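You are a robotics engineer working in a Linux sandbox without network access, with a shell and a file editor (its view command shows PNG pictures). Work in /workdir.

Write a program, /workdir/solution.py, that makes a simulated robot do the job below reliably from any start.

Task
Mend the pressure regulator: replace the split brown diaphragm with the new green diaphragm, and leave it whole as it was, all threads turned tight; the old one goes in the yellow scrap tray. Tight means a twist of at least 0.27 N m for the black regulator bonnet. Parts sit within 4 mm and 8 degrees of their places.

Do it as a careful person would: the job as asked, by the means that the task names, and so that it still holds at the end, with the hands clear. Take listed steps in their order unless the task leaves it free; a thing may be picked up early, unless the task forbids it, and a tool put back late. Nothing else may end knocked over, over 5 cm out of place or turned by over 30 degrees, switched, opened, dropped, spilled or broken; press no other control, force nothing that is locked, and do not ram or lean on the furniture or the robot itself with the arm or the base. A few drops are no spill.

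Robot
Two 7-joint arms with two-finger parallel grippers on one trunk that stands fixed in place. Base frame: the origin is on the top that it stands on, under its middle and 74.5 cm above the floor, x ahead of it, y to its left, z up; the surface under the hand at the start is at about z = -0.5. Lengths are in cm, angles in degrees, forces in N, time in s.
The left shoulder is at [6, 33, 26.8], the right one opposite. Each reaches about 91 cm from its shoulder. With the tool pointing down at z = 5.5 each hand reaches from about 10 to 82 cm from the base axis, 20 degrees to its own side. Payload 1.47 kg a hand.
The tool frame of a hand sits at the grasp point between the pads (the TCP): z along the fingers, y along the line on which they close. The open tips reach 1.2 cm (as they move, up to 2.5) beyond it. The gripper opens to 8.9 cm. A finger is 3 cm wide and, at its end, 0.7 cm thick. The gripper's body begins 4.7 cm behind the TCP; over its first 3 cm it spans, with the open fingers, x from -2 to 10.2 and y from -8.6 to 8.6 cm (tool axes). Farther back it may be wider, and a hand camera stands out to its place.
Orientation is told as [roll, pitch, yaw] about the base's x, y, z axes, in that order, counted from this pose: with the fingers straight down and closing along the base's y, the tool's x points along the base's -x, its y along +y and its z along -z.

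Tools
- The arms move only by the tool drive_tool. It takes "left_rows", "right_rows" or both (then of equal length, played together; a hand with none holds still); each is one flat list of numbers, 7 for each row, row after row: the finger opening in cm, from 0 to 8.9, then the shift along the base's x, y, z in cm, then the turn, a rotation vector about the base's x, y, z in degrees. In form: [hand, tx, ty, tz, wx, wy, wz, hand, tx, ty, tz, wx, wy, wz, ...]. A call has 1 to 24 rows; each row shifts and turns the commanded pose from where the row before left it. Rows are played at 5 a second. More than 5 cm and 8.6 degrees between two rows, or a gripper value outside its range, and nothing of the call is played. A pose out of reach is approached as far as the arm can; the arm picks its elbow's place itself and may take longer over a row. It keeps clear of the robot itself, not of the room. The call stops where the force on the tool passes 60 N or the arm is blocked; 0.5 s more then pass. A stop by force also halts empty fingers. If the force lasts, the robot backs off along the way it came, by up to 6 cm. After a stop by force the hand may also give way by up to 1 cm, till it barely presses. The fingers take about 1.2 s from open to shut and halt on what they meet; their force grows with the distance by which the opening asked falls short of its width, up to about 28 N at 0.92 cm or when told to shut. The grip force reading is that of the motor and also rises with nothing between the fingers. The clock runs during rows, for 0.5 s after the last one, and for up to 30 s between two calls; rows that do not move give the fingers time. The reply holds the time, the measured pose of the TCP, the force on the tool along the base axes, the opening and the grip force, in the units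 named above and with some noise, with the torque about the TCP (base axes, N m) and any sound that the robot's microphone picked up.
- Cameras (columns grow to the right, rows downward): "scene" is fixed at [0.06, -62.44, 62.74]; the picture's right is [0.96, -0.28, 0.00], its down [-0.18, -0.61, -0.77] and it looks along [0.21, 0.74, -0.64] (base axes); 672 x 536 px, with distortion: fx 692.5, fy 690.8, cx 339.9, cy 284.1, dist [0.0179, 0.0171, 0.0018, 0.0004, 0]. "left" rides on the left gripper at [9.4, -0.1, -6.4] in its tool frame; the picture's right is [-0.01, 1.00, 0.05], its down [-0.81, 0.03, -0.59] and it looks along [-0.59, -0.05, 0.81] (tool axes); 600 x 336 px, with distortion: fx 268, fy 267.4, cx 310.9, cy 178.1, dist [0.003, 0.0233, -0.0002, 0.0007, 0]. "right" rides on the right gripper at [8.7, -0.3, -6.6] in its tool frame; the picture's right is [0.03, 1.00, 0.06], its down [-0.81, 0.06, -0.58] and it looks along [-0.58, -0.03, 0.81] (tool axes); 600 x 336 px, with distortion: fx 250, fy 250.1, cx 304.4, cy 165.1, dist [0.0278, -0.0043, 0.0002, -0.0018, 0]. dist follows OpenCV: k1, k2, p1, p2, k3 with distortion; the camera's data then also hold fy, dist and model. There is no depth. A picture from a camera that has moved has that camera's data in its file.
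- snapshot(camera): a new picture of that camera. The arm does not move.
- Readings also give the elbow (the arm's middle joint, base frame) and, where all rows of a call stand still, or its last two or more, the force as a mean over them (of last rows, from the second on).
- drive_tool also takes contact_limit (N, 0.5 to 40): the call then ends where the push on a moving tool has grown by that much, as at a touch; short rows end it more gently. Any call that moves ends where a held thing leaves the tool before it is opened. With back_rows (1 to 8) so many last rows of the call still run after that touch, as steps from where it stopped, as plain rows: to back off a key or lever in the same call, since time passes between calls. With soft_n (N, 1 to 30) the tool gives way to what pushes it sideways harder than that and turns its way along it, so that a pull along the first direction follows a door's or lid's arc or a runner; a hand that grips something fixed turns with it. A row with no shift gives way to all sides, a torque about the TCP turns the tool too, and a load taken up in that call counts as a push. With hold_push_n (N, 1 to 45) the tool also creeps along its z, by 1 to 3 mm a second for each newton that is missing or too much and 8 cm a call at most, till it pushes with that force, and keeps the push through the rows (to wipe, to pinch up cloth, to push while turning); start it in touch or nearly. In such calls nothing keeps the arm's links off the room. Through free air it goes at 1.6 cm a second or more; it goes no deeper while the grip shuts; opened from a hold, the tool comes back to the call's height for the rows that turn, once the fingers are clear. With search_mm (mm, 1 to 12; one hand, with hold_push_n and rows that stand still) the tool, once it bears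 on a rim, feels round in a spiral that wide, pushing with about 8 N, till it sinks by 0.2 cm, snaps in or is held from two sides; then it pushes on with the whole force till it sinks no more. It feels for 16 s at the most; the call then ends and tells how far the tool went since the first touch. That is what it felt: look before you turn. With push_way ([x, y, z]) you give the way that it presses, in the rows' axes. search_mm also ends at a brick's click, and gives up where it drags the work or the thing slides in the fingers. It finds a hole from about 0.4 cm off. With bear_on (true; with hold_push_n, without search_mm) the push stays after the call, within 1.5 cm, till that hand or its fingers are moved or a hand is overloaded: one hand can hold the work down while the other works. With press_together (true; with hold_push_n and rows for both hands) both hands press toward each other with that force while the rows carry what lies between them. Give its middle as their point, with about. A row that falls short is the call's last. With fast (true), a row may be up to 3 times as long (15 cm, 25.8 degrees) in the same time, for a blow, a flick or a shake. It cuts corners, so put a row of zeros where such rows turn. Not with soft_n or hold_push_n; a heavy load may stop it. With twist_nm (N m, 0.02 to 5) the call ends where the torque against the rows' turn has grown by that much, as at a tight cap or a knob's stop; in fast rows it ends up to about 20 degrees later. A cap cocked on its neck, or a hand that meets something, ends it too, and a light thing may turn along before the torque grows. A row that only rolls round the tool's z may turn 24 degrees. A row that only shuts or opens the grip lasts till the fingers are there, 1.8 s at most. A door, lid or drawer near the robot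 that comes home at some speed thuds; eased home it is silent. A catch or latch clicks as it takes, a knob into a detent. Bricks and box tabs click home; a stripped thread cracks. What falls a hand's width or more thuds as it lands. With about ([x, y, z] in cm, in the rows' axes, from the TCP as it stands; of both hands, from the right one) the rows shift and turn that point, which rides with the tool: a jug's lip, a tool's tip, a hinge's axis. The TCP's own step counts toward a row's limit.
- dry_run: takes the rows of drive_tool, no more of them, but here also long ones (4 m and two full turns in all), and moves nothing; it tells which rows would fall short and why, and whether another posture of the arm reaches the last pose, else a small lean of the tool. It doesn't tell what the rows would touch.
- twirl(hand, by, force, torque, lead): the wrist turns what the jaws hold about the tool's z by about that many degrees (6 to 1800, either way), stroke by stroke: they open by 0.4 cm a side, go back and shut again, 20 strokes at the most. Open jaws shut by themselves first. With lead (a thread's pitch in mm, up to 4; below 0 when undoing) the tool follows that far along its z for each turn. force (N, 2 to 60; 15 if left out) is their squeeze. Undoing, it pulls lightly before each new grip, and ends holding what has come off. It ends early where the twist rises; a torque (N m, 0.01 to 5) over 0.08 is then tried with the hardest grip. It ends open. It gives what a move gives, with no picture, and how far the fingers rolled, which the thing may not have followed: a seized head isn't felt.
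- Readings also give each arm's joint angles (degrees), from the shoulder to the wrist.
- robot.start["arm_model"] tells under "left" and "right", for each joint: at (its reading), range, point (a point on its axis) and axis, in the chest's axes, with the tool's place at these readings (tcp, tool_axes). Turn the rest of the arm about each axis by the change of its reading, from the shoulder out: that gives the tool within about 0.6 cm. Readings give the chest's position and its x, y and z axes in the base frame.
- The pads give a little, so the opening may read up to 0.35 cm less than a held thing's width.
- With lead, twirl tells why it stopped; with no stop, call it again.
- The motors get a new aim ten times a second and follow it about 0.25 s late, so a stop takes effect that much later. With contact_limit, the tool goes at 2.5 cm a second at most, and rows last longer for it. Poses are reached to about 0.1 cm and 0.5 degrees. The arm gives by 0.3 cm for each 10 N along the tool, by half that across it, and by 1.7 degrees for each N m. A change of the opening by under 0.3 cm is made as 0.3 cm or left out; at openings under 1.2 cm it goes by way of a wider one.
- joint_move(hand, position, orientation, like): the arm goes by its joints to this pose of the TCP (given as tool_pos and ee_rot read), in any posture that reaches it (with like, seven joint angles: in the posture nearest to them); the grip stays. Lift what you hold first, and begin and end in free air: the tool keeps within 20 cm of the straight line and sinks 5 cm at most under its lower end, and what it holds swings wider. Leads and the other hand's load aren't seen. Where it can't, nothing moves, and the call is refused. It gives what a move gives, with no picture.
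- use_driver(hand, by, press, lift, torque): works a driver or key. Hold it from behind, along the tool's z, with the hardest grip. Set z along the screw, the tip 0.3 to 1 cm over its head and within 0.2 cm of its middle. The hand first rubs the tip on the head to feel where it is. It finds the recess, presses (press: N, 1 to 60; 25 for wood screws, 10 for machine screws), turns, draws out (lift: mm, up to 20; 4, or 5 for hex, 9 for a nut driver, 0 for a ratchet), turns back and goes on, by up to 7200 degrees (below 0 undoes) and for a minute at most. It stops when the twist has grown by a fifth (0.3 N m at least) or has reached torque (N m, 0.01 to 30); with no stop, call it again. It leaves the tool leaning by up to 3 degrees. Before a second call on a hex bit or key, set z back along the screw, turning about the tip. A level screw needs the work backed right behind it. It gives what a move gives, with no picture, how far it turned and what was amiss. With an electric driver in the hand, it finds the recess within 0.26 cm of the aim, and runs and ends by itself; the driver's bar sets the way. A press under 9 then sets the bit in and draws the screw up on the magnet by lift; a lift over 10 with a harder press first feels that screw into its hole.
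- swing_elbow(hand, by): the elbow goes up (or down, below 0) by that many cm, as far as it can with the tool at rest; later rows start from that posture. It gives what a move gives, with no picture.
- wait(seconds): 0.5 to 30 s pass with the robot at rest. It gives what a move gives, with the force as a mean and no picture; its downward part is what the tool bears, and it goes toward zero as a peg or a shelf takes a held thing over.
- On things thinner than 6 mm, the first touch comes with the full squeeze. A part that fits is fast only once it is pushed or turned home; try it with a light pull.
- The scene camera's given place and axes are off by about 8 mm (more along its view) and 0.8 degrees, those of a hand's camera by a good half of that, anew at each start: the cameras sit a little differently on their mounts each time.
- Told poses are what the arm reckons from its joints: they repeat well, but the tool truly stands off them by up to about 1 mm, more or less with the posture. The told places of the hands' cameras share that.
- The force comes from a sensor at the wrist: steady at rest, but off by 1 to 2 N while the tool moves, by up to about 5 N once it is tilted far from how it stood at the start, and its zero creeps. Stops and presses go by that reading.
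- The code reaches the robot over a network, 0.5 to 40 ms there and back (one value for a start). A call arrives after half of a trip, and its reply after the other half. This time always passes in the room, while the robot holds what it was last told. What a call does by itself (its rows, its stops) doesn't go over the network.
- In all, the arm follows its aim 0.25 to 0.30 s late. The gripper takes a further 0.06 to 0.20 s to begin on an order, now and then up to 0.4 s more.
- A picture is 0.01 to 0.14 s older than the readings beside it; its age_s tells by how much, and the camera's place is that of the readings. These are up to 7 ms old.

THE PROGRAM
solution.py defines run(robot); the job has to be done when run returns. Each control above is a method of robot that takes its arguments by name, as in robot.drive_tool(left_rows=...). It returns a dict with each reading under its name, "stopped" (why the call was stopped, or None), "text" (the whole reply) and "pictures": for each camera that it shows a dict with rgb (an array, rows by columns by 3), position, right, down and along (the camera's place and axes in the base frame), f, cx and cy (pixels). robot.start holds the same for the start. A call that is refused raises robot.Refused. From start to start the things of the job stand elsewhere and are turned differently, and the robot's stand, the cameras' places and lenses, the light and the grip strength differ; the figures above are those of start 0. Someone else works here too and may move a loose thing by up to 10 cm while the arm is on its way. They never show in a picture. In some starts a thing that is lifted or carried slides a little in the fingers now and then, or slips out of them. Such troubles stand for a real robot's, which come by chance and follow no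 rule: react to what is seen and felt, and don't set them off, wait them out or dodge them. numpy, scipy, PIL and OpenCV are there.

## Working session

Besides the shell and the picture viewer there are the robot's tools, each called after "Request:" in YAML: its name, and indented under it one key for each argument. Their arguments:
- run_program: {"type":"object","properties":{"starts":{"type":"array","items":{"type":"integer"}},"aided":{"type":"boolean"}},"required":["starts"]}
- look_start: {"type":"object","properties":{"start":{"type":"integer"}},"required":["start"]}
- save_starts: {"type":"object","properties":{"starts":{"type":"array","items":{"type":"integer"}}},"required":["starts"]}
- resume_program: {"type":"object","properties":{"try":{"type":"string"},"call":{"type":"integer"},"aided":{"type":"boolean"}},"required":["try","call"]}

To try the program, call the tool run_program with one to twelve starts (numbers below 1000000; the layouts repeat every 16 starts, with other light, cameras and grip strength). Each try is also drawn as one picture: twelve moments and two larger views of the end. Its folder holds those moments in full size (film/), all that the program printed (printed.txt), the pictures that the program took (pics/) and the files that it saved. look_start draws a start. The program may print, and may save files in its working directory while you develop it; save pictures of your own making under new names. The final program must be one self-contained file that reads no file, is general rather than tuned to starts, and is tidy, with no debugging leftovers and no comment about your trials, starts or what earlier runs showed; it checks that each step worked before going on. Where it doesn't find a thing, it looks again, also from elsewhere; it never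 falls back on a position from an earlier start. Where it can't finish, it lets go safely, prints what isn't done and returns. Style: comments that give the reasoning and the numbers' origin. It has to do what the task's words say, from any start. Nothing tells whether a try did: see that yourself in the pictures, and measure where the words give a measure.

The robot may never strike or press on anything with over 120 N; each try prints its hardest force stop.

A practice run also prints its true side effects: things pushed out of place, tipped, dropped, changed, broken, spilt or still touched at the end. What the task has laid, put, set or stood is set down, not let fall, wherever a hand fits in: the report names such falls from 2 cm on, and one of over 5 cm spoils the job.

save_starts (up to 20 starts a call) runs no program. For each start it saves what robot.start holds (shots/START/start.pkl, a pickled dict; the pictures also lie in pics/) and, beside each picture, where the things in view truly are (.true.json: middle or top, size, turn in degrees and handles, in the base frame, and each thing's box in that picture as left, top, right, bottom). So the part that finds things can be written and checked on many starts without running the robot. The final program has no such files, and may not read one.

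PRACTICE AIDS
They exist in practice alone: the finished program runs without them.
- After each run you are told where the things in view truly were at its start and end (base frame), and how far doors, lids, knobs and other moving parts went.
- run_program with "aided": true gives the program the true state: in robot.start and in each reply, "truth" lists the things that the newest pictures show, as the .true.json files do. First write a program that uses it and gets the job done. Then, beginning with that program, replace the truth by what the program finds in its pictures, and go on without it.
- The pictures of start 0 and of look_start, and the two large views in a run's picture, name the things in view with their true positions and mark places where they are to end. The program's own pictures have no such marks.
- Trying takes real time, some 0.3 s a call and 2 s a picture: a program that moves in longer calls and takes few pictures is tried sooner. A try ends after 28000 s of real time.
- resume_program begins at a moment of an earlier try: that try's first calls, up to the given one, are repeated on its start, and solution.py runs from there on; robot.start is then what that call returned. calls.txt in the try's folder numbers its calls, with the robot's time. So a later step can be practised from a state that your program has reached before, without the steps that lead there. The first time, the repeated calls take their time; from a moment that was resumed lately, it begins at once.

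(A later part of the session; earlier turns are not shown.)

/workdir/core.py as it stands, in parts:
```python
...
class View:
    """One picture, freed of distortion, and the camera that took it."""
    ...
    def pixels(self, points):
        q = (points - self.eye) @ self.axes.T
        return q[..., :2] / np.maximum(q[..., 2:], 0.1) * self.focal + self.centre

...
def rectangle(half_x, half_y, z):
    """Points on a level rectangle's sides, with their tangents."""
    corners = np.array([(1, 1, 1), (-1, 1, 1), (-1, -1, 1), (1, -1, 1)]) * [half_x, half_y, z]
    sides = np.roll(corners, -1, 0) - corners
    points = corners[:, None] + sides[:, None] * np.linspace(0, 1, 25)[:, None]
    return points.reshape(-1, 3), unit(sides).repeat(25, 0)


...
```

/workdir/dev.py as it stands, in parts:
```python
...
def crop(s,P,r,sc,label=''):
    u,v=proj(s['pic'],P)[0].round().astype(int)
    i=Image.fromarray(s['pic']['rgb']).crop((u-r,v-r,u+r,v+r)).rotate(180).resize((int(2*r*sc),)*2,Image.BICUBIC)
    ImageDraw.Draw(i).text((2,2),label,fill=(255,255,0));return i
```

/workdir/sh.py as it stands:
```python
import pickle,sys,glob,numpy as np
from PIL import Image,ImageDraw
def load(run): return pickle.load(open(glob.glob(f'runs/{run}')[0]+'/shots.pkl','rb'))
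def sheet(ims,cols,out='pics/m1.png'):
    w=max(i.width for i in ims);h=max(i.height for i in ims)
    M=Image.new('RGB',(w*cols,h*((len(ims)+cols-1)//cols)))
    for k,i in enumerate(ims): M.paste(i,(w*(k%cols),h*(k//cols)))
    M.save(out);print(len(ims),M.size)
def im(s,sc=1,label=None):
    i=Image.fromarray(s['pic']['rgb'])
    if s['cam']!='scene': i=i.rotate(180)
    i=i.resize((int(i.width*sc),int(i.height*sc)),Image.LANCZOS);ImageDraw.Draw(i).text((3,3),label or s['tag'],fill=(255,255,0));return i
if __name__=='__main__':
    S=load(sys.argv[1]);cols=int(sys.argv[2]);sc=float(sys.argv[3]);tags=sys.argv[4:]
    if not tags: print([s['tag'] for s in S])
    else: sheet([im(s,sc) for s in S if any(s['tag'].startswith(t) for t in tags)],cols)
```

View /workdir/runs/016_start8/film.png

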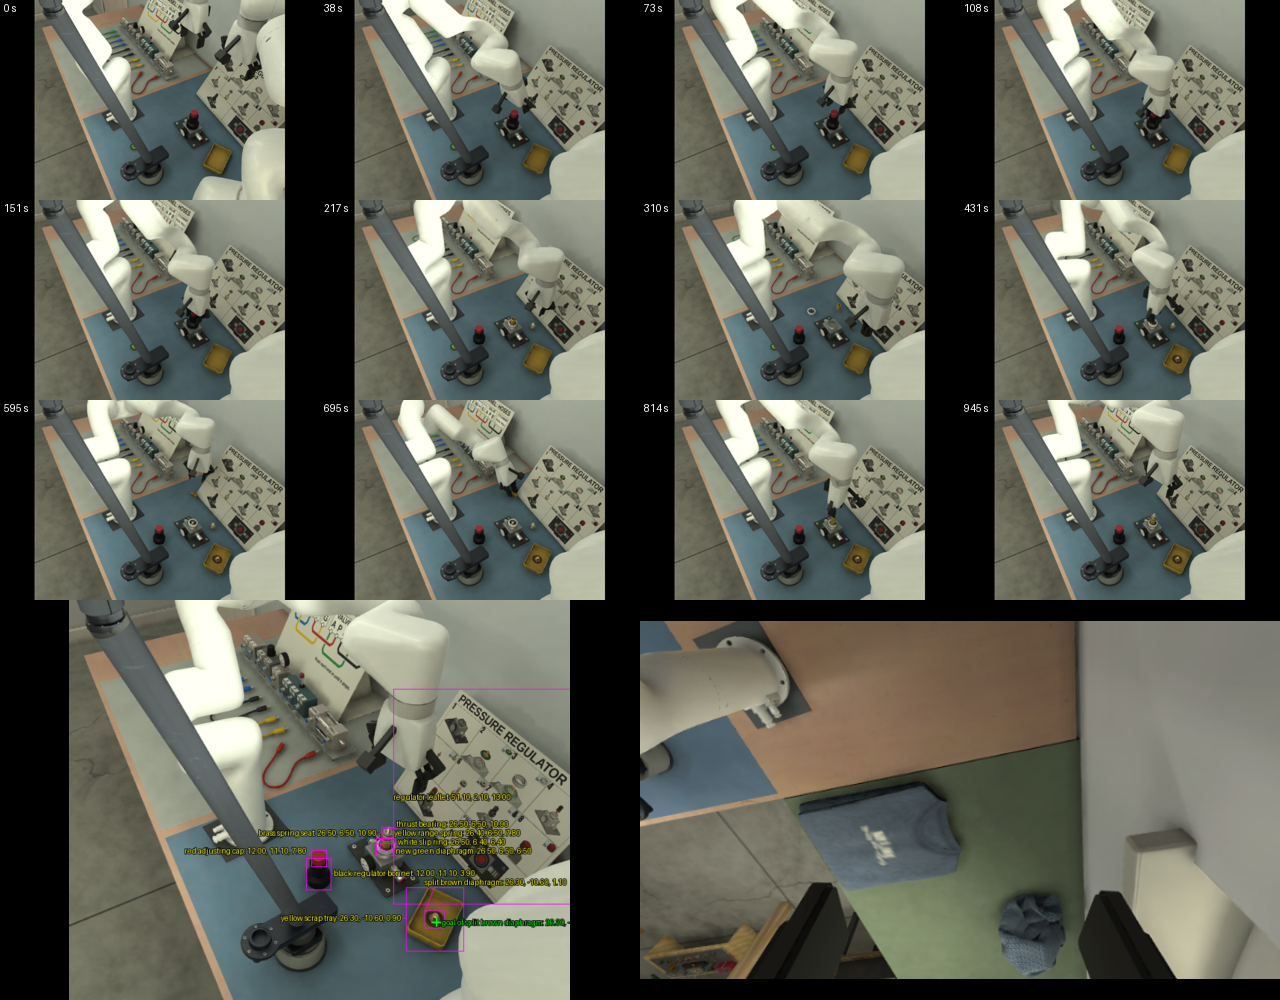

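```bash
cd /workdir && awk '$1>482 && $1<716' runs/016_start8/log.txt | grep -E "inspect|best_g|refine|dry" | cut -c1-200 | head -30; cat > dv.py <<'E'
import pickle,glob,sys,numpy as np
from PIL import Image,ImageDraw
from sh import load,sheet
from core import *
def view(x): return View(x['pic'],x['err'],x['white'])
def img(v,sc=1,label='',over=(),gain=1.2,crop=None):
    i=Image.fromarray(np.clip(v.rgb*gain,0,255).astype(np.uint8));i=i.resize((int(i.width*sc),int(i.height*sc)),Image.BICUBIC);D=ImageDraw.Draw(i)
    for P in over:
        for x,y in (v.pixels(P)+.5)*sc: D.rectangle((x-.5,y-.5,x,y),fill=(0,255,255))
    if crop is not None:
        u,w=v.pixels(crop[0])*sc;r=crop[1]*sc;i=i.crop((int(u-r),int(w-r),int(u-r)+int(2*r),int(w-r)+int(2*r)))
    i=i.rotate(180);ImageDraw.Draw(i).text((2,2),label,fill=(255,255,0));return i
if __name__=='__main__':
    S=load(sys.argv[1]);sheet([img(view(S[int(n)]),float(sys.argv[3]),n+' '+S[int(n)]['tag']) for n in sys.argv[4:]],int(sys.argv[2]))
E
python dv.py 016_start8 3 .8 62 66 71 72 73 74 82 83 84
```

```text
 494.4 #438   refine => <spring> (0.48 Pose([40.3  15.63  0.84] t82 h-152)) (V68 V69) true [38.8 14.8  0.9] -0.30 90
 494.4 #438  inspect => <spring> True Pose([40.3  15.63  0.84] t82 h-152) moved [-0.03  0.09 -0.11] off 0.92
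 504.8 #448  refine => <slip ring> (0.56 Pose([26.56  6.49  5.88] t1 h-103)) (V70 V71) true [26.5  6.5  6.4] 5.90 0
 504.8 #448  refine => <slip ring> (0.56 Pose([26.56  6.47  5.88] t0 h0)) (V70 V71) true [26.5  6.5  6.4] 5.90 0
 504.8 #448 inspect => <slip ring> True Pose([26.56  6.47  5.88] t0 h0) moved [0.03 0.01 0.  ] HOME [ 0.04 -0.03  0.01]
 515.2 #458  refine => <spring> (0.46 Pose([40.27 15.62  0.8 ] t82 h-152)) (V72 V73) true [38.8 14.8  0.9] -0.30 90
 515.2 #458 inspect => <spring> True Pose([40.27 15.62  0.8 ] t82 h-152) moved [-0.03 -0.01 -0.04] off 0.88
 516.1 #460   best_grasp => (St([37.1  13.92  2.83] y-152 p30) 2.08 3.68 Pose([-2.1   0.   -3.56] t52 h0))
 528.1 #467   refine => <spring> (0.00 Pose([39.99 15.96  0.8 ] t82 h-152)) (V74) true [42.6 23.9  0.9] -0.40 90
 538.9 #479  refine => <spring> (0.00 Pose([40.9  15.21  2.42] t74 h-151)) (V75 V76) true [42.6 23.9  0.9] -0.40 90
 538.9 #479 inspect => <spring> False Pose([40.27 15.62  0.8 ] t82 h-152) moved [0. 0. 0.] off 0.88
 573.5 #516   refine => <spring> (0.48 Pose([42.19 25.56  0.94] t90 h-75)) (V81 V82) true [42.6 23.9  0.9] -0.40 90
 573.5 #516  inspect => <spring> True Pose([42.19 25.56  0.94] t90 h-75) moved [-0.02  0.05  0.19] off 1.03
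 583.4 #526  refine => <slip ring> (0.57 Pose([26.57  6.47  5.88] t1 h-117)) (V83 V84) true [26.5  6.5  6.4] 5.90 0
 583.4 #526  refine => <slip ring> (0.57 Pose([26.56  6.46  5.88] t0 h0)) (V83 V84) true [26.5  6.5  6.4] 5.90 0
 583.4 #526 inspect => <slip ring> True Pose([26.56  6.46  5.88] t0 h0) moved [-0.   -0.01  0.  ] HOME [ 0.04 -0.05  0.02]
 593.0 #536  refine => <spring> (0.48 Pose([43.12 22.27  0.86] t89 h106)) (V85 V86) true [42.6 23.9  0.9] -0.40 90
 593.0 #536 inspect => <spring> True Pose([43.12 22.27  0.86] t89 h106) moved [ 0.94 -3.29 -0.08] off 0.94
 593.9 #538   best_grasp => (St([42.13 25.65  2.88] y106 p30) 2.08 3.68 Pose([-2.04  0.   -3.51] t59 h0))
 603.1 #545   refine => <spring> (0.44 Pose([43.1  22.3   0.86] t89 h106)) (V87) true [42.6 23.9  0.9] -0.40 90
 615.6 #558  refine => <spring> (0.47 Pose([43.15 22.26  0.85] t89 h106)) (V88 V89) true [42.6 23.9  0.9] -0.40 90
 615.6 #558 inspect => <spring> True Pose([43.15 22.26  0.85] t89 h106) moved [ 0.03 -0.01 -0.01] off 0.93
 626.0 #568  refine => <slip ring> (0.57 Pose([26.55  6.45  5.87] t1 h-93)) (V90 V91) true [26.5  6.5  6.4] 5.90 0
 626.0 #568  refine => <slip ring> (0.56 Pose([26.54  6.45  5.87] t0 h0)) (V90 V91) true [26.5  6.5  6.4] 5.90 0
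 626.0 #568 inspect => <slip ring> True Pose([26.54  6.45  5.87] t0 h0) moved [-0.01 -0.01 -0.01] HOME [ 0.03 -0.06  0.01]
 636.4 #578  refine => <spring> (0.47 Pose([43.09 22.23  0.9 ] t90 h106)) (V92 V93) true [42.6 23.9  0.9] -0.40 90
 636.4 #578 inspect => <spring> True Pose([43.09 22.23  0.9 ] t90 h106) moved [-0.06 -0.03  0.05] off 0.98
 637.2 #580   best_grasp => (St([42.12 25.63  2.91] y106 p30) 2.08 3.68 Pose([-2.06  0.   -3.52] t60 h0))
 647.5 #587   refine => <spring> (0.46 Pose([43.06 22.25  0.9 ] t90 h106)) (V94) true [42.6 23.9  0.9] -0.40 90
 659.9 #600  refine => <spring> (0.47 Pose([43.13 22.31  0.82] t88 h106)) (V95 V96) true [42.6 23.9  0.9] -0.40 90
9 (1440, 804)
```

View /workdir/pics/m1.png

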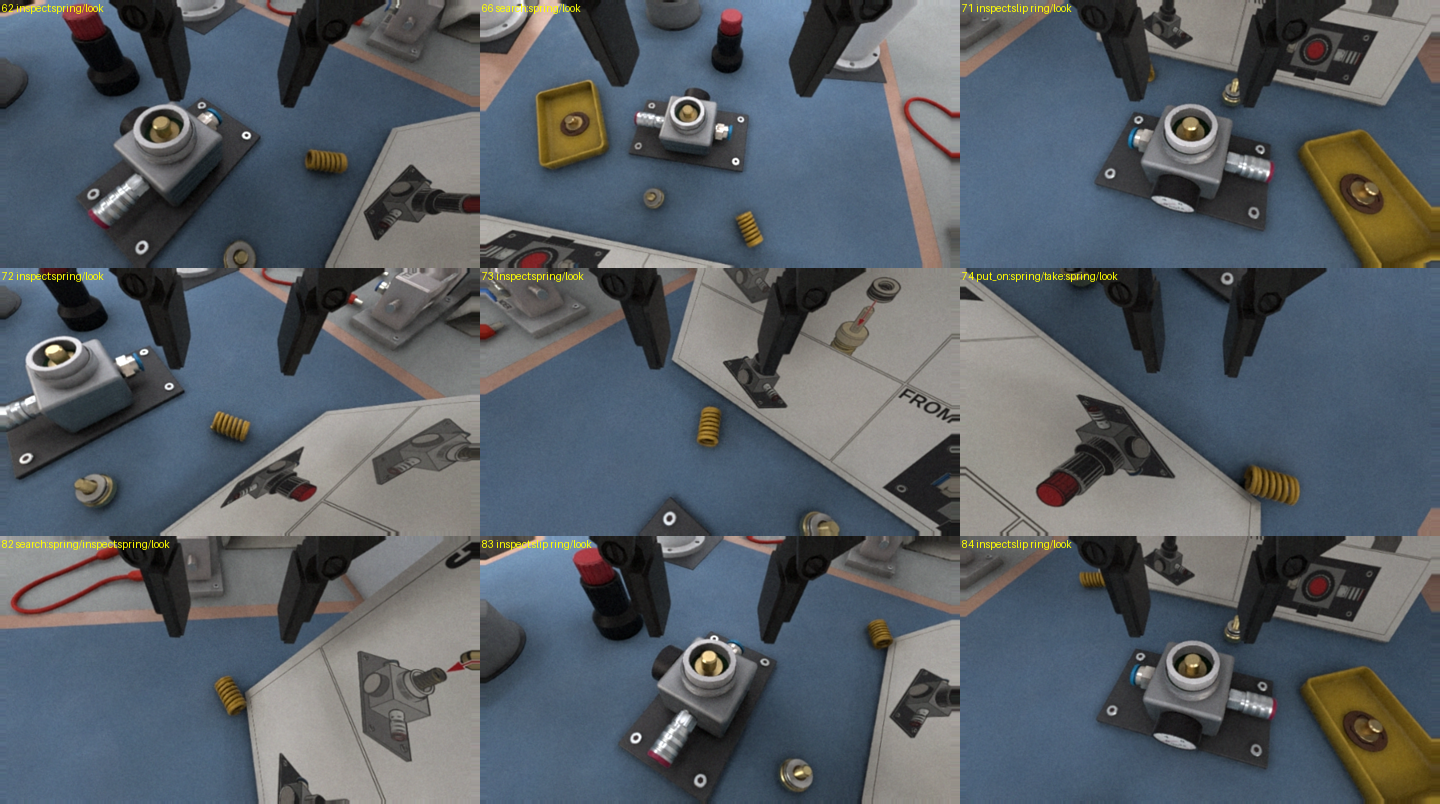

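```bash
cd /workdir && ls && cat build.sh && cat c1_see.py
```

```text
aided1.py
build.sh
c1_see.py
c2_arm.py
c3_job.py
cal.pkl
core.py
debug.py
dev.py
dv.py
lay.py
lib0.py
lib1.py
mont.py
pics
runs
sh.py
shots
solution.py
start0
t1.py
t2.py
t3.py
t4.py
t5.py
t6.py
v.py
vis0.py
cat c1_see.py c2_arm.py c3_job.py > core.py
cat core.py "$@" > solution.py
python -c "import solution"
"""Replace the diaphragm of a pressure regulator.

The regulator is a stack of round parts on one upright axis: diaphragm, slip
ring, spring, spring seat with its thrust bearing, and the screwed bonnet with
its red cap. One arm takes the stack down onto the mat, lays the old diaphragm
in the tray and builds the stack up again on the new one.

Each step is chosen from where the parts were last seen, so a part that slips or
is moved by someone is simply found again and dealt with from where it lies.

Lengths are in cm, angles in degrees, forces in N and twists in N m.
"""
from collections import namedtuple
from functools import cached_property
from itertools import product

import cv2
import numpy as np
from scipy import ndimage
from scipy.optimize import least_squares, minimize
from scipy.spatial import cKDTree
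from scipy.spatial.transform import Rotation

UP = np.array([0.0, 0.0, 1.0])


class Snag(Exception):
    """A step did not work out. After another look it may be tried again."""


def unit(v):
    return v / np.linalg.norm(v, axis=-1, keepdims=True)


def wrap(angle):
    return (angle + 180) % 360 - 180


def sin(angle):
    return np.sin(np.radians(angle))


def cos(angle):
    return np.cos(np.radians(angle))


def heading(v):
    return np.degrees(np.arctan2(v[1], v[0]))


def tilt(axis):
    return np.degrees(np.arccos(np.clip(axis[2], -1, 1)))


def direction(towards, tilted=90):
    return np.array([sin(tilted) * cos(towards), sin(tilted) * sin(towards), cos(tilted)])


def apart(a, b):
    """Distance as seen from above."""
    return np.linalg.norm(np.asarray(a)[..., :2] - np.asarray(b)[..., :2], axis=-1)


def at_height(point, z):
    return np.array([point[0], point[1], z], float)


def frame(axis, towards=(0.6, 0.7, 0.3)):
    """Rows x, y, z of a frame with z along the axis and x on the side of `towards`."""
    y = unit(np.cross(axis, towards) + 1e-9)
    return np.array([np.cross(y, axis), y, axis])


def circle(radius, z, spacing):
    angles = np.linspace(0, 360, int(2 * np.pi * radius / spacing) + 4, endpoint=False)
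    return np.c_[radius * cos(angles), radius * sin(angles), np.full(len(angles), z)]


def block(x, y, z, spacing=0.4):
    """Points that fill the box with these three ranges."""
    axes = [np.linspace(a, b, int((b - a) / spacing) + 2) for a, b in (x, y, z)]
    return np.stack(np.meshgrid(*axes), -1).reshape(-1, 3)


# ------------------------------------------------------------------ pictures

# Colours as regions of a = ln(R/G), b = ln(G/B), which shadows leave alone. With
# the white balanced, (a, b) is near (1.05, 0.15) for the cap, (-0.75, 0.35) for
# the green rubber, (0.3, 0.3) for the brown, (0.2, 1.05) for spring and tray and
# (0.1, 0.4) for brass. The limits lie about half way to grey.
COLOURS = {
    "red": lambda a, b: (a > 0.55) & (b < 0.7 * a),
    "green": lambda a, b: (a < -0.25) & (b - a > 0.55) & (b > 0),
    "brown": lambda a, b: (a > 0.13) & (a < 0.7) & (a > 0.55 * b) & (b > 0.05),
    "yellow": lambda a, b: (b > 0.55) & (abs(a - 0.18 * b) < 0.2),
    "brass": lambda a, b: (b > 0.17) & (b < 0.9) & (abs(a - 0.2 * b) < 0.15),
    "grey": lambda a, b: (abs(a - 0.03) < 0.14) & (abs(b - 0.06) < 0.2),
}


class View:
    """One picture, freed of distortion, and the camera that took it."""

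    def __init__(self, picture, error=np.zeros(6), white=np.ones(3)):
        self.focal = np.array([picture["f"], picture.get("fy", picture["f"])], float)
        self.centre = np.array([picture["cx"], picture["cy"]], float)
        self.size = np.array(picture["rgb"].shape[1::-1])
        lens = np.vstack([np.c_[np.diag(self.focal), self.centre], UP])
        maps = cv2.initUndistortRectifyMap(
            lens, np.array(picture.get("dist", np.zeros(5)), float), None, lens,
            tuple(self.size), cv2.CV_32FC1)
        self.rgb = cv2.remap(np.float32(picture["rgb"] / white), *maps, cv2.INTER_LINEAR,
                             borderMode=cv2.BORDER_REPLICATE)
        self.told_eye = np.array(picture["position"], float)
        self.told_axes = np.array([picture[k] for k in ("right", "down", "along")], float)
        self.correct(error)

    def correct(self, error):
        """Allow for the camera's mounting error: a shift and a turn in its own axes."""
        self.eye = self.told_eye + error[:3] @ self.told_axes
        self.axes = Rotation.from_rotvec(error[3:], degrees=True).as_matrix() @ self.told_axes
        return self

    def pixels(self, points):
        q = (points - self.eye) @ self.axes.T
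        return q[..., :2] / np.maximum(q[..., 2:], 0.1) * self.focal + self.centre

    def shows(self, points, margin=0):
        px = self.pixels(points)
        return ((px >= margin) & (px <= self.size - 1 - margin)).all(-1)

    def rays(self, px):
        return unit((px - self.centre) / self.focal @ self.axes[:2] + self.axes[2])

    def on_level(self, px, z):
        ray = self.rays(px)
        return self.eye + ray * (z - self.eye[2]) / ray[..., 2:]

    def pixels_per_cm(self, point):
        return self.focal[0] / max((point - self.eye) @ self.axes[2], 1)

    def sample(self, image, points):
        """The image's values where the points fall; 0 outside of it."""
        return ndimage.map_coordinates(
            image, np.moveaxis(self.pixels(points)[..., ::-1], -1, 0), order=1)

    @cached_property
    def hues(self):
        """The two log ratios that COLOURS is made of; the 3 calms the grain of black."""
        r, g, b = cv2.split(np.log(cv2.GaussianBlur(self.rgb, (0, 0), 0.8) + 3))
        return r - g, g - b

    @cached_property
    def pale(self):
        """Clearly lighter than the surroundings, which tells white and steel from black."""
        grey = np.uint8(self.rgb.mean(2).clip(0, 255))
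        return grey > 1.15 * cv2.medianBlur(grey, 41) + 4

    def mask(self, colour):
        mask = COLOURS[colour](*self.hues)
        return mask & self.pale if colour == "grey" else mask

    def blobs(self, colour):
        """(middle, length, breadth), in pixels, of each patch of this colour."""
        mask = cv2.morphologyEx(np.uint8(self.mask(colour)), cv2.MORPH_CLOSE, np.ones((3, 3)))
        rims, family = cv2.findContours(mask, cv2.RETR_CCOMP, cv2.CHAIN_APPROX_SIMPLE)
        boxes = [cv2.minAreaRect(rim) for i, rim in enumerate(rims) if family[0, i, 3] < 0]
        return [(np.array(middle), max(sides) + 1, min(sides) + 1)
                for middle, sides, _ in boxes if min(sides) >= 2]

    @cached_property
    def edges(self):
        """Edges as complex numbers: the angle is twice the gradient's, so that light on
        dark and dark on light count alike, and the size is near 1 on any edge that
        stands out of the grain, whatever the light."""
        image = cv2.GaussianBlur(self.rgb, (0, 0), 0.7)
        grey = image.mean(2, keepdims=True)
        image = grey + 2 * (image - grey)  # a change of colour says more than one of shade
        slope = cv2.Sobel(image, cv2.CV_32F, 1, 0) + 1j * cv2.Sobel(image, cv2.CV_32F, 0, 1)
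        power = np.float32((abs(slope) ** 2).sum(2))
        strongest = cv2.dilate(power, np.ones((5, 5)))
        return np.complex64((slope ** 2).sum(2) / (strongest + 6 * np.median(power) + 1))

    @cached_property
    def soft_edges(self):
        """Blurred edges, which draw in an outline from a few pixels off."""
        return 2 * ndimage.gaussian_filter(self.edges, 1.8)

    def trace(self, points, tangents):
        """For each point of an outline, the weight that makes an edge along it count +1."""
        along = (self.pixels(points + 0.01 * tangents) - self.pixels(points)) @ [1, 1j]
        weights = -np.conj(along ** 2) / (abs(along) + 1e-12)
        return weights / abs(weights).sum()

    def match(self, points, tangents):
        """Roughly the share of an outline that lies on edges; near 0 on clutter."""
        return float((self.sample(self.edges, points) * self.trace(points, tangents)).real.sum())

    def slide(self, points, tangents, reach, soft=False):
        """The shift in pixels, up to `reach` each way, that suits an outline best, and its match."""
        reach = int(reach) + 1
        edges = np.pad(self.soft_edges if soft else self.edges, 2 * reach)
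        shown = self.shows(points, -reach)
        total = np.zeros((2 * reach + 1,) * 2, np.complex64)
        for (u, v), weight in zip(np.int32(self.pixels(points[shown]).round()),
                                  np.complex64(self.trace(points, tangents)[shown])):
            total += weight * edges[v + reach:v + 3 * reach + 1, u + reach:u + 3 * reach + 1]
        row, column = np.unravel_index(total.real.argmax(), total.shape)
        return np.array([column, row]) - reach, float(total.real.max())


def crossing(views, pixels, near):
    """The point nearest to one ray from each view; `near` settles what they leave open."""
    left, right = 1e-3 * np.eye(3), 1e-3 * near
    for view, px in zip(views, pixels):
        across = np.eye(3) - np.outer(view.rays(px), view.rays(px))
        left, right = left + across, right + across @ view.eye
    return np.linalg.solve(left, right)


# --------------------------------------------------------------------- parts

# A part's pose is the middle of its underside and the direction of its axis.
Pose = namedtuple("Pose", "foot axis")

# The parts' forms, measured in close pictures of a regulator that stands
# REGULATOR_HEIGHT high; all of them scale with its height.
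#   tiers   (top, lower radius, upper radius) from the foot up
#   bore    radius of the hole through it
#   colour  what it is spotted by; patch: that colour's height on it, and its size
#   seat    height of its foot above the table when it is in its place
#   grips   (width, lowest, highest): the stretches of it that the pads may hold,
#           the first for taking it from above, the last for when it has fallen over
#   rests   the tilts at which it lies still on a flat top
Form = namedtuple("Form", "tiers bore colour patch seat grips rests")
REGULATOR_HEIGHT = 12.9
DIAPHRAGM = Form([(0.25, 1.83, 1.83), (0.35, 1.02, 1.02), (1.45, 0.55, 0.55)], 0,
                 "green", (0.25, 3.6), 5.3, [(1.1, 0.6, 1.5), (3.68, 0, 0.25)], (0, 135, 180))
FORMS = {
    "old diaphragm": DIAPHRAGM._replace(colour="brown"),
    "new diaphragm": DIAPHRAGM,
    "slip ring": Form([(1.05, 1.82, 1.82)], 1.44,
                      "grey", (0.7, 3.6), 5.5, [(3.68, 0.4, 1.0)], (0, 90)),
    "spring": Form([(3.2, 0.92, 0.92)], 0.61,
                   "yellow", (1.6, 3.0), 5.65, [(1.92, 1.65, 3.3)], (0, 90)),
    "spring seat": Form([(0.65, 0.55, 0.55), (1.35, 1.12, 1.12), (1.75, 0.92, 0.92),
                         (2.15, 0.92, 0.92), (3.4, 0.35, 0.35)], 0,
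                        "brass", (1.6, 2.3), 8.4, [(2.24, 0.7, 1.4)], (0, 103)),
    "bonnet": Form([(2.0, 2.45, 2.45), (2.9, 2.45, 1.74), (6.3, 1.74, 1.74), (8.12, 1.35, 1.35)], 0,
                   "red", (7.3, 2.9), 4.7, [(3.5, 3.9, 6.3)], (0, 99)),
}
# The cap on its own. Its edge is chamfered, so the outline ends just under its top.
CAP = Form([(1.8, 1.35, 1.35)], 0, "red", (1.0, 2.9), 11.02, [], (0,))
# A part in plain view matches its outline by 0.33 to 0.7; clutter stays under this.
GOOD_MATCH = 0.25


class Part:
    """A solid of revolution, and where it was last seen."""

    def __init__(self, name, form, scale):
        self.name, self.colour, self.rests = name, form.colour, form.rests
        tiers = scale * np.array(form.tiers)
        self.tiers = np.c_[np.r_[0, tiers[:-1, 0]], tiers]
        self.height, self.radius = tiers[-1, 0], tiers[:, 1].max()
        self.bore, self.seat = scale * form.bore, scale * form.seat
        self.patch_height, self.patch_size = scale * np.array(form.patch)
        self.grips = scale * np.array(form.grips)
        self.profile = self.tiers[:, :2].ravel(), self.tiers[:, 2:].ravel()
        rims = set(zip(*self.profile))
        if self.bore:
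            rims |= {(0, self.bore), (self.height, self.bore)}
        self.rims = np.vstack([circle(r, z, 0.2) for z, r in sorted(rims)])
        self.pose = None

    def middle(self, pose=None):
        foot, axis = pose or self.pose
        return foot + axis * self.height / 2

    def around(self, middle, axis):
        """The pose with this middle. Either end of a plain tube serves as its foot."""
        if self.bore and axis[2] < 0:
            axis = -axis
        return Pose(middle - axis * self.height / 2, axis)

    def surface(self, pose):
        heights = np.linspace(0, self.height, int(self.height / 0.4) + 2)
        rings = [circle(np.interp(z, *self.profile), z, 0.4) for z in heights]
        return pose.foot + np.vstack(rings + [self.rims]) @ frame(pose.axis)

    def outline(self, pose, view):
        """Points on the rims and flanks that the camera sees, with their tangents."""
        axes = frame(pose.axis, view.eye - pose.foot)
        eye = axes @ (view.eye - pose.foot)
        points, tangents = [self.rims], [unit(np.cross(UP, self.rims))]
        for bottom, top, lower, upper in self.tiers:
            slope = (upper - lower) / (top - bottom)
            x = (lower + slope * (eye[2] - bottom)) / max(eye[0], 1e-6)  # where sight grazes it
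            if abs(x) < 1:
                z = np.arange(bottom + 0.1, top, 0.2)
                r = lower + slope * (z - bottom)
                for y in np.sqrt(1 - x * x) * np.array([1, -1]):
                    points.append(np.c_[r * x, r * y, z])
                    tangents.append(np.tile([slope * x, slope * y, 1], (len(z), 1)))
        points, tangents = np.vstack(points), np.vstack(tangents)
        steps = np.geomspace(0.08, self.height + 2 * self.radius, 28)[:, None]
        sight = points[:, None] + unit(eye - points)[:, None] * steps
        r = np.hypot(sight[..., 0], sight[..., 1])
        hidden = ((r > self.bore) & (r < np.interp(sight[..., 2], *self.profile, 0, 0) - 0.01)).any(1)
        return pose.foot + points[~hidden] @ axes, tangents[~hidden] @ axes

    def match(self, pose, view):
        """How well the picture shows the part in this pose; 0 if its colour is missing."""
        points, tangents = self.outline(pose, view)
        area = np.zeros(view.rgb.shape[:2], np.uint8)
        cv2.fillConvexPoly(area, cv2.convexHull(np.int32(view.pixels(points))), 1)
        coloured = COLOURS[self.colour](*(hue[area > 0] for hue in view.hues))
        return view.match(points, tangents) if coloured.sum() > 0.06 * len(coloured) else 0.0

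    def slide(self, pose, views, reach, soft=False):
        """Shift a pose by up to `reach` to where the outline fits best in each view."""
        middle = self.middle(pose)
        shifts, matches = zip(*(
            view.slide(*self.outline(pose, view), reach * view.pixels_per_cm(middle), soft)
            for view in views))
        pixels = [view.pixels(middle) + shift for view, shift in zip(views, shifts)]
        if len(views) == 1:
            middle = views[0].on_level(pixels[0], middle[2])
        else:
            middle = crossing(views, pixels, middle)
        return np.mean(matches), self.around(middle, pose.axis)

    def refine(self, pose, views, shifts=np.eye(3), tilting=False):
        """Fit a nearly right pose to a fraction of a pixel, moving it along `shifts` only.
        Returns the match in the poorest view, and the pose."""
        for soft in (True, False, False) if tilting else (False, False):
            middle = self.middle(pose)
            turns = frame(pose.axis)[:2 * tilting] / max(self.radius, self.height / 2)
            outlines = [self.outline(pose, view) for view in views]
            weights = [view.trace(*outline) for view, outline in zip(views, outlines)]

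            def motion(x):
                return x[:len(shifts)] @ shifts, cv2.Rodrigues(x[len(shifts):] @ turns)[0]

            def misfit(x):
                shift, turn = motion(x)
                return -sum(
                    (weight @ view.sample(view.soft_edges if soft else view.edges,
                                          (points - middle) @ turn.T + middle + shift)).real
                    for view, (points, _), weight in zip(views, outlines, weights))

            count = len(shifts) + len(turns)
            simplex = np.eye(count + 1, count, -1) * (0.2 if soft else 0.08)
            best = minimize(misfit, simplex[0], method="Nelder-Mead",
                            options={"initial_simplex": simplex, "xatol": 0.005, "fatol": 0.002})
            shift, turn = motion(best.x)
            pose = self.around(middle + shift, turn @ pose.axis)
        return min(self.match(pose, view) for view in views), pose

    def fit_any_way_up(self, patch, views):
        """The best match and pose for a part whose coloured patch is near this point."""
        guesses = []
        for tilted in (*self.rests, 25, 60):  # the last two: propped on something
            for towards in range(0, 360, 20 if tilted > 60 else 45) if tilted % 180 else [0]:
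                axis = direction(towards, tilted)
                pose = Pose(patch - axis * self.patch_height, axis)
                guesses.append(self.slide(pose, views, 1.6, soft=True))
        upright, others = guesses[0], sorted(guesses[1:], key=lambda guess: -guess[0])
        fits = [self.refine(pose, views, tilting=True) for _, pose in [upright] + others[:6]]
        return max(fits, key=lambda fit: fit[0])

    def leads(self, views, heights, slack):
        """Places where patches of this part's colour and size line up between the views,
        to within `slack`, best agreed first."""
        sightings = []
        for i, view in enumerate(views):
            for (px, length, breadth), z in product(view.blobs(self.colour), heights):
                point = view.on_level(px, z)
                size = self.patch_size * view.pixels_per_cm(point)
                if 0.5 * size < length < 1.9 * size and breadth > 0.25 * size:
                    sightings.append((i, point, view.rays(px)))
        if not sightings:
            return []
        source, points, rays = map(np.array, zip(*sightings))
        votes = -1e-3 * points[:, 2]  # of equals the lowest: things lie on the table
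        for i in set(source):
            misses = np.cross((points - views[i].eye)[:, None], np.unique(rays[source == i], axis=0))
            votes += np.exp(-(misses ** 2).sum(-1).min(1) / slack ** 2)
        leads = []
        for k in np.argsort(-votes):
            if all(np.linalg.norm(np.cross(lead - points[k], rays[k])) > 1.5 for _, lead in leads):
                leads.append((votes[k], points[k]))
        return leads
```

```bash
cd /workdir && cat c2_arm.py && cat debug.py
```

```text
# ----------------------------------------------------------------------- arms

BASES = {"left": np.array([6.0, 33.0, 0.0]), "right": np.array([6.0, -33.0, 0.0])}
WIDE_OPEN = 8.9
# The wrist's twist is counted from where the camera is on the side of the arm's own base.
# The last joint ends 5 degrees short of that either way; this range keeps well off it.
TWISTS = range(30, 331, 15)
# With the fingertips on the table, the camera meets it beyond the first of these
# pitches, and the wrist beyond the second.
LOWEST_PITCH, HIGHEST_PITCH = -35, 66


def fingertip(opening):
    """How far the tips reach beyond the TCP: they swing on 5.5 cm links, from 1.2 wide
    open to 2.5 at an opening of 1.8."""
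    return np.sqrt(5.5 ** 2 - (opening / 2 - 0.9) ** 2) - 3.0


class Stance(namedtuple("Stance", "position yaw pitch", defaults=[0])):
    """A pose of the hand. In its own axes the fingers point along -z and close along y,
    and the camera stands out towards -x."""

    @property
    def rotation(self):
        return Rotation.from_euler("yz", [self.pitch, self.yaw], degrees=True)

    def shifted(self, shift):
        return self._replace(position=self.position + shift)

    def at_height(self, z):
        return self._replace(position=at_height(self.position, z))

    def spheres(self, opening):
        """Centres and radii of balls that fill the fingers, gripper, camera and wrist."""
        tip, pad = -fingertip(opening), opening / 2
        half = [(x, pad + 0.35, tip + z, 0.45) for x in (-1.1, 0, 1.1) for z in (0.45, 1.2)]
        half += [(x, pad + 0.7, tip + z, 0.8) for x in (-0.8, 0.8) for z in (2.3, 3.5)]
        half += [(0, pad + 1.8, tip + 5.2, 1.9), (0, pad + 2.8, tip + 7.2, 2.2),
                 (0, 2.8, 7.2, 2.8), (0, 1.5, 11, 4.6)]
        balls = np.vstack([half, np.array(half) * [1, -1, 1, 1], (0, 0, 7.2, 2.8), (0, 0, 17, 6),
                           (0, 0, 25, 8), (-9.8, 0, 7.2, 2.7), (-6, 0, 9, 1.8)])
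        return self.position + self.rotation.apply(balls[:, :3]), balls[:, 3]


class Arm:
    """One arm with its gripper and camera."""

    def __init__(self, robot, side):
        self.robot, self.side, self.base = robot, side, BASES[side]
        self.sign = 1 if side == "right" else -1  # the two are mirror images
        self.opening = WIDE_OPEN
        self.camera_error = np.zeros(6)
        self.white = None
        self.read(robot.start)

    def read(self, reply):
        position, self.angles, self.force, self.torque, self.gap, self.joints = (
            np.array(reply[f"{self.side}_{name}"], float) for name in
            ("tool_pos", "ee_rot", "wrist_force", "wrist_torque", "finger_gap", "joint angles"))
        self.stance = Stance(position, self.angles[2], self.angles[1])

    def look(self):
        picture = self.robot.snapshot(camera=self.side)["pictures"][self.side]
        if self.white is None:  # the fingers are a neutral black, and always in view
            view = View(picture)
            on_fingers = block((-1, 0.5), (-1, 1), (-0.5, 1.5))
            on_fingers[:, 1] = np.copysign(self.gap / 2 + 0.3, on_fingers[:, 1])
            on_fingers = self.stance.position + self.stance.rotation.apply(on_fingers)
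            u, v = np.int32(view.pixels(on_fingers).clip(0, view.size - 1)).T
            black = np.median(cv2.blur(view.rgb, (5, 5))[v, u], axis=0) + 3
            self.white = black / black.mean()
        return View(picture, self.camera_error, self.white)

    def bearing(self, point):
        return heading(point - self.base)

    def twist(self, stance):
        return self.sign * (self.bearing(stance.position) - stance.yaw) % 360

    def stance_at(self, point, twist, pitch=0):
        point = np.array(point, float)
        return Stance(point, self.bearing(point) - self.sign * twist, pitch)

    def way(self, start, goal, step, turn_step=8.4):
        """Stances from start to goal, turning the way round that the wrist allows."""
        shift, tip = goal.position - start.position, goal.pitch - start.pitch
        turn = (wrap(self.bearing(goal.position) - self.bearing(start.position))
                - self.sign * (self.twist(goal) - self.twist(start)))
        count = int(max(np.linalg.norm(shift) / step, np.hypot(turn, tip) / turn_step)) + 1
        return [Stance(start.position + k * shift, start.yaw + k * turn, start.pitch + k * tip)
                for k in np.linspace(0, 1, count + 1)]

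    def rows(self, stances):
        """Rows through these stances. The first starts from the measured pose, so that it
        makes up for what the arm is off by."""
        position = self.stance.position
        rotation = Rotation.from_euler("xyz", self.angles, degrees=True)
        rows = []
        for stance in stances:
            turn = (stance.rotation * rotation.inv()).as_rotvec(degrees=True)
            rows.append([self.opening, *(stance.position - position), *turn])
            position, rotation = stance.position, stance.rotation
        return rows

    def play(self, rows, **limits):
        """Play rows; returns why they stopped early, or None."""
        for first in range(0, len(rows), 24):
            flat = np.ravel(rows[first:first + 24]).astype(float).tolist()
            reply = self.robot.drive_tool(**{f"{self.side}_rows": flat}, **limits)
            self.read(reply)
            if reply["stopped"]:
                return reply["stopped"]
        return None

    def reaches(self, route):
        stances = [stance for start, goal in zip([self.stance] + route, route)
                   for stance in self.way(start, goal, 30, 75)[1:]]
        try:
            reply = self.robot.dry_run(**{f"{self.side}_rows": np.ravel(self.rows(stances)).tolist()})
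        except self.robot.Refused:
            return False
        return "fall short" not in reply["text"]

    def move(self, goal, step=3.0, **limits):
        """Go through free air to a stance."""
        stopped = self.play(self.rows(self.way(self.stance, goal, step, 7.5)[1:]), **limits)
        if stopped or np.linalg.norm(self.stance.position - goal.position) > 0.6:
            raise Snag(stopped or "the arm fell short")

    def settle(self, goal):
        """Go to a stance close by, to within 0.25 mm; one move alone leaves up to 1 mm."""
        for _ in range(4):
            self.move(goal, 0.5)
            if apart(self.stance.position, goal.position) < 0.025:
                break

    def touch(self, goal):
        """Creep towards a stance and tell whether something was met. A stop takes 0.3 s,
        which at this pace is 2 mm, or 6 N more."""
        rows = self.rows(self.way(self.stance, goal, 0.14)[1:])
        return bool(self.play(rows, contact_limit=2.5))

    def nudge(self, up=0.0, turn=0.0):
        """One small step, then two rows at rest, over which force and torque are averaged."""
        still = [self.opening, 0, 0, 0, 0, 0, 0]
        self.play([[self.opening, 0, 0, up, 0, 0, turn], still, still])

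    def roll(self, angle, step=24, **limits):
        """Turn the upright hand about its own axis, anticlockwise as seen from above."""
        count = int(np.ceil(abs(angle) / step))
        return self.play([[self.opening, 0, 0, 0, 0, 0, angle / count]] * count, **limits)

    def set_opening(self, opening):
        self.opening = opening
        self.play([[opening, 0, 0, 0, 0, 0, 0]])

    def swing_to(self, goal):
        """Go high through free air into the plain posture: elbow up, and all links in one
        upright plane. It leaves every joint the most room."""
        upper, fore = 29.77, 35.12  # shoulder to elbow to wrist, from the arm model
        wrist = goal.position + goal.rotation.apply(24.7 * UP)
        out, up = apart(wrist, self.base) - 7.6, wrist[2] - 26.8
        span = np.clip(np.hypot(out, up), fore - upper + 1, fore + upper - 1)
        elbow, lift = np.degrees(np.arccos([(upper ** 2 + fore ** 2 - span ** 2) / (2 * upper * fore),
                                            (upper ** 2 + span ** 2 - fore ** 2) / (2 * upper * span)]))
        shoulder = heading((up, out)) - lift - 10.2  # 10.2 and 22.9: the links are cranked
        like = [self.sign * self.bearing(goal.position), shoulder, 0, 202.9 - elbow, 0,
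                elbow - 22.9 - shoulder, self.twist(goal) - 180]
        try:
            self.read(self.robot.joint_move(
                hand=self.side, position=goal.position.tolist(),
                orientation=[0.0, float(goal.pitch), float(wrap(goal.yaw))],
                like=[float(angle) for angle in like]))
        except self.robot.Refused:
            self.move(goal)


# ======== development wrapper
import pickle, traceback, time as _time, functools, builtins
np.set_printoptions(precision=2,suppress=True,linewidth=200)
_SHOTS=[];_T={};_ST=dict(t=0,calls=0,depth=0,job=None,stack=[],dry=0)
_KEYS={'bonnet':'bonnet','cap':'adjusting cap','spring seat':'spring seat','bearing':'bearing','spring':'range spring','slip ring':'slip ring','old diaphragm':'brown','new diaphragm':'green dia','tray':'tray','leaflet':'leaflet'}
def _log(*a):
    with open('log.txt','a') as f: f.write('%6.1f #%d '%(_ST['t'],_ST['calls'])+' '*len(_ST['stack'])+' '.join(map(_fmt,a))+'\n')
def _fmt(x):
    if isinstance(x,Part): return '<%s>'%x.name
    if isinstance(x,Pose): return 'Pose(%s t%.0f h%.0f)'%(x.foot,tilt(x.axis),heading(x.axis))
    if isinstance(x,Stance): return 'St(%s y%.0f p%.0f)'%x
    if isinstance(x,View): return 'V%d'%getattr(x,'n',-1)
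    if isinstance(x,(float,np.floating)): return '%.2f'%x
    if isinstance(x,(tuple,list)): return '('+' '.join(map(_fmt,x[:6]))+')'
    if isinstance(x,np.ndarray) and x.size>9: return 'arr'
    return str(x).replace('\n','')[:160]
def print(*a): builtins.print(*[str(x)[:110] for x in a]);_log('PRINT',*a)
class _Proxy:
    def __init__(s,r): s._r=r;s.start=r.start;s.Refused=r.Refused
    def __getattr__(s,n):
        def f(**kw):
            _ST['calls']+=1
            if n=='drive_tool': _inject(s,kw)
            try: rep=getattr(s._r,n)(**kw)
            except s._r.Refused as e: _log('REFUSED',n,e);raise
            _ST['t']=rep.get('time',_ST['t'])
            for t in rep.get('truth') or []:
                for k,m in _KEYS.items():
                    if m in t['name'] and 'centre' in t: _T[k]=t
            if n=='dry_run':
                _ST['dry']+=1
                if 'short' in rep['text']: _log('dry',rep['text'][20:])
            for ln in rep['text'].split('\n'):
                if ln.startswith('heard') or (ln.startswith('stopped') and 'as was asked' not in ln and 'amount asked' not in ln): _log('>',ln)
            if n=='snapshot':
                _SHOTS.append(dict(tag='/'.join(_ST['stack']),cam=kw['camera'],pic=rep['pictures'][kw['camera']],T=dict(_T),t=_ST['t']))
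            return rep
        return f
def _inject(robot,kw): pass
def _wrap(cls,name,enter=False,after=None):
    g=getattr(cls,name)
    @functools.wraps(g)
    def f(self,*a,**k):
        if enter:_log(name,*a)
        _ST['stack'].append(name+''.join(':'+x.name for x in a if isinstance(x,Part)))
        try: r=g(self,*a,**k)
        finally: _ST['stack'].pop()
        if after:
            m=after(self,r,*a)
            if m is not None:_log(name,'=>',*m)
        return r
    setattr(cls,name,f)
def _truth(p):
    t=_T.get(p.name);return ('true',np.array(t['centre']),t['foot_top_z'][0],t['tilt']) if t else ()
def _after_look(arm,v):
    v.n=len(_SHOTS)-1;_SHOTS[-1].update(err=arm.camera_error.copy(),white=arm.white,stance=tuple(arm.stance),gap=float(arm.gap))
_wrap(Arm,'look',after=_after_look)
_wrap(Arm,'touch',after=lambda a,r,g:(r,a.stance,'goal',g.position,'F',a.force,'gap',a.gap,'J',a.joints.round()))
_wrap(Arm,'swing_to',after=lambda a,r,g:(a.side,a.stance,a.joints.round()))
_wrap(Arm,'nudge',after=lambda a,r:(a.stance,a.force,a.torque[2]))
_wrap(Part,'refine',after=lambda p,r,pose,views,*a:None if 'fit_any_way_up' in _ST['stack'] else (p,r,views,*_truth(p)))
_wrap(Part,'fit_any_way_up',after=lambda p,r,pt,views:(p,pt,r,views))
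for _n in ('take_off','scrap','put_on','search','park','unscrew','screw_on','withdraw'): _wrap(Job,_n,True)
_wrap(Job,'survey',after=lambda j,r:r[2:])
_wrap(Job,'calibrate',after=lambda j,r,p:(j.arm.side,len(r[0]),r[1],j.arm.camera_error))
_wrap(Job,'set_up',after=lambda j,r:(_ST.update(job=j),j.bench.origin,'scale %.3f'%j.bench.scale))
_wrap(Job,'inspect',after=lambda j,r,p,pose:(p,r,p.pose,'moved',p.pose.foot-pose.foot,'HOME' if j.bench.on_regulator(p) else 'off',p.pose.foot-j.bench.home(p).foot if j.bench.on_regulator(p) else p.pose.foot[2]-j.bench.table))
_wrap(Job,'best_grasp',after=lambda j,r,p:(r,))
_wrap(Job,'take',after=lambda j,r,p:(p,'gap',j.arm.gap,'w',j.held[1].width,'F',j.arm.force,j.arm.joints.round()))
_wrap(Job,'check_hold',after=lambda j,r:(j.held[0],j.held[1].held,j.carried_pose(),*_truth(j.held[0])))
_wrap(Job,'lower_home',after=lambda j,r,*a:(j.held[0],'miss',j.carried_pose().foot-j.bench.home(j.held[0]).foot))
_wrap(Job,'find_tray',after=lambda j,r:j.bench.tray)
_run=run
def run(robot):
    t0=_time.process_time()
    try: _run(_Proxy(robot))
    except Exception: builtins.print(traceback.format_exc()[-500:]);_log('EXC');open('log.txt','a').write(traceback.format_exc())
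    finally:
        pickle.dump(_SHOTS,open('shots.pkl','wb'));_log('END cpu',_time.process_time()-t0,'pics',len(_SHOTS),'dry',_ST['dry'])
```

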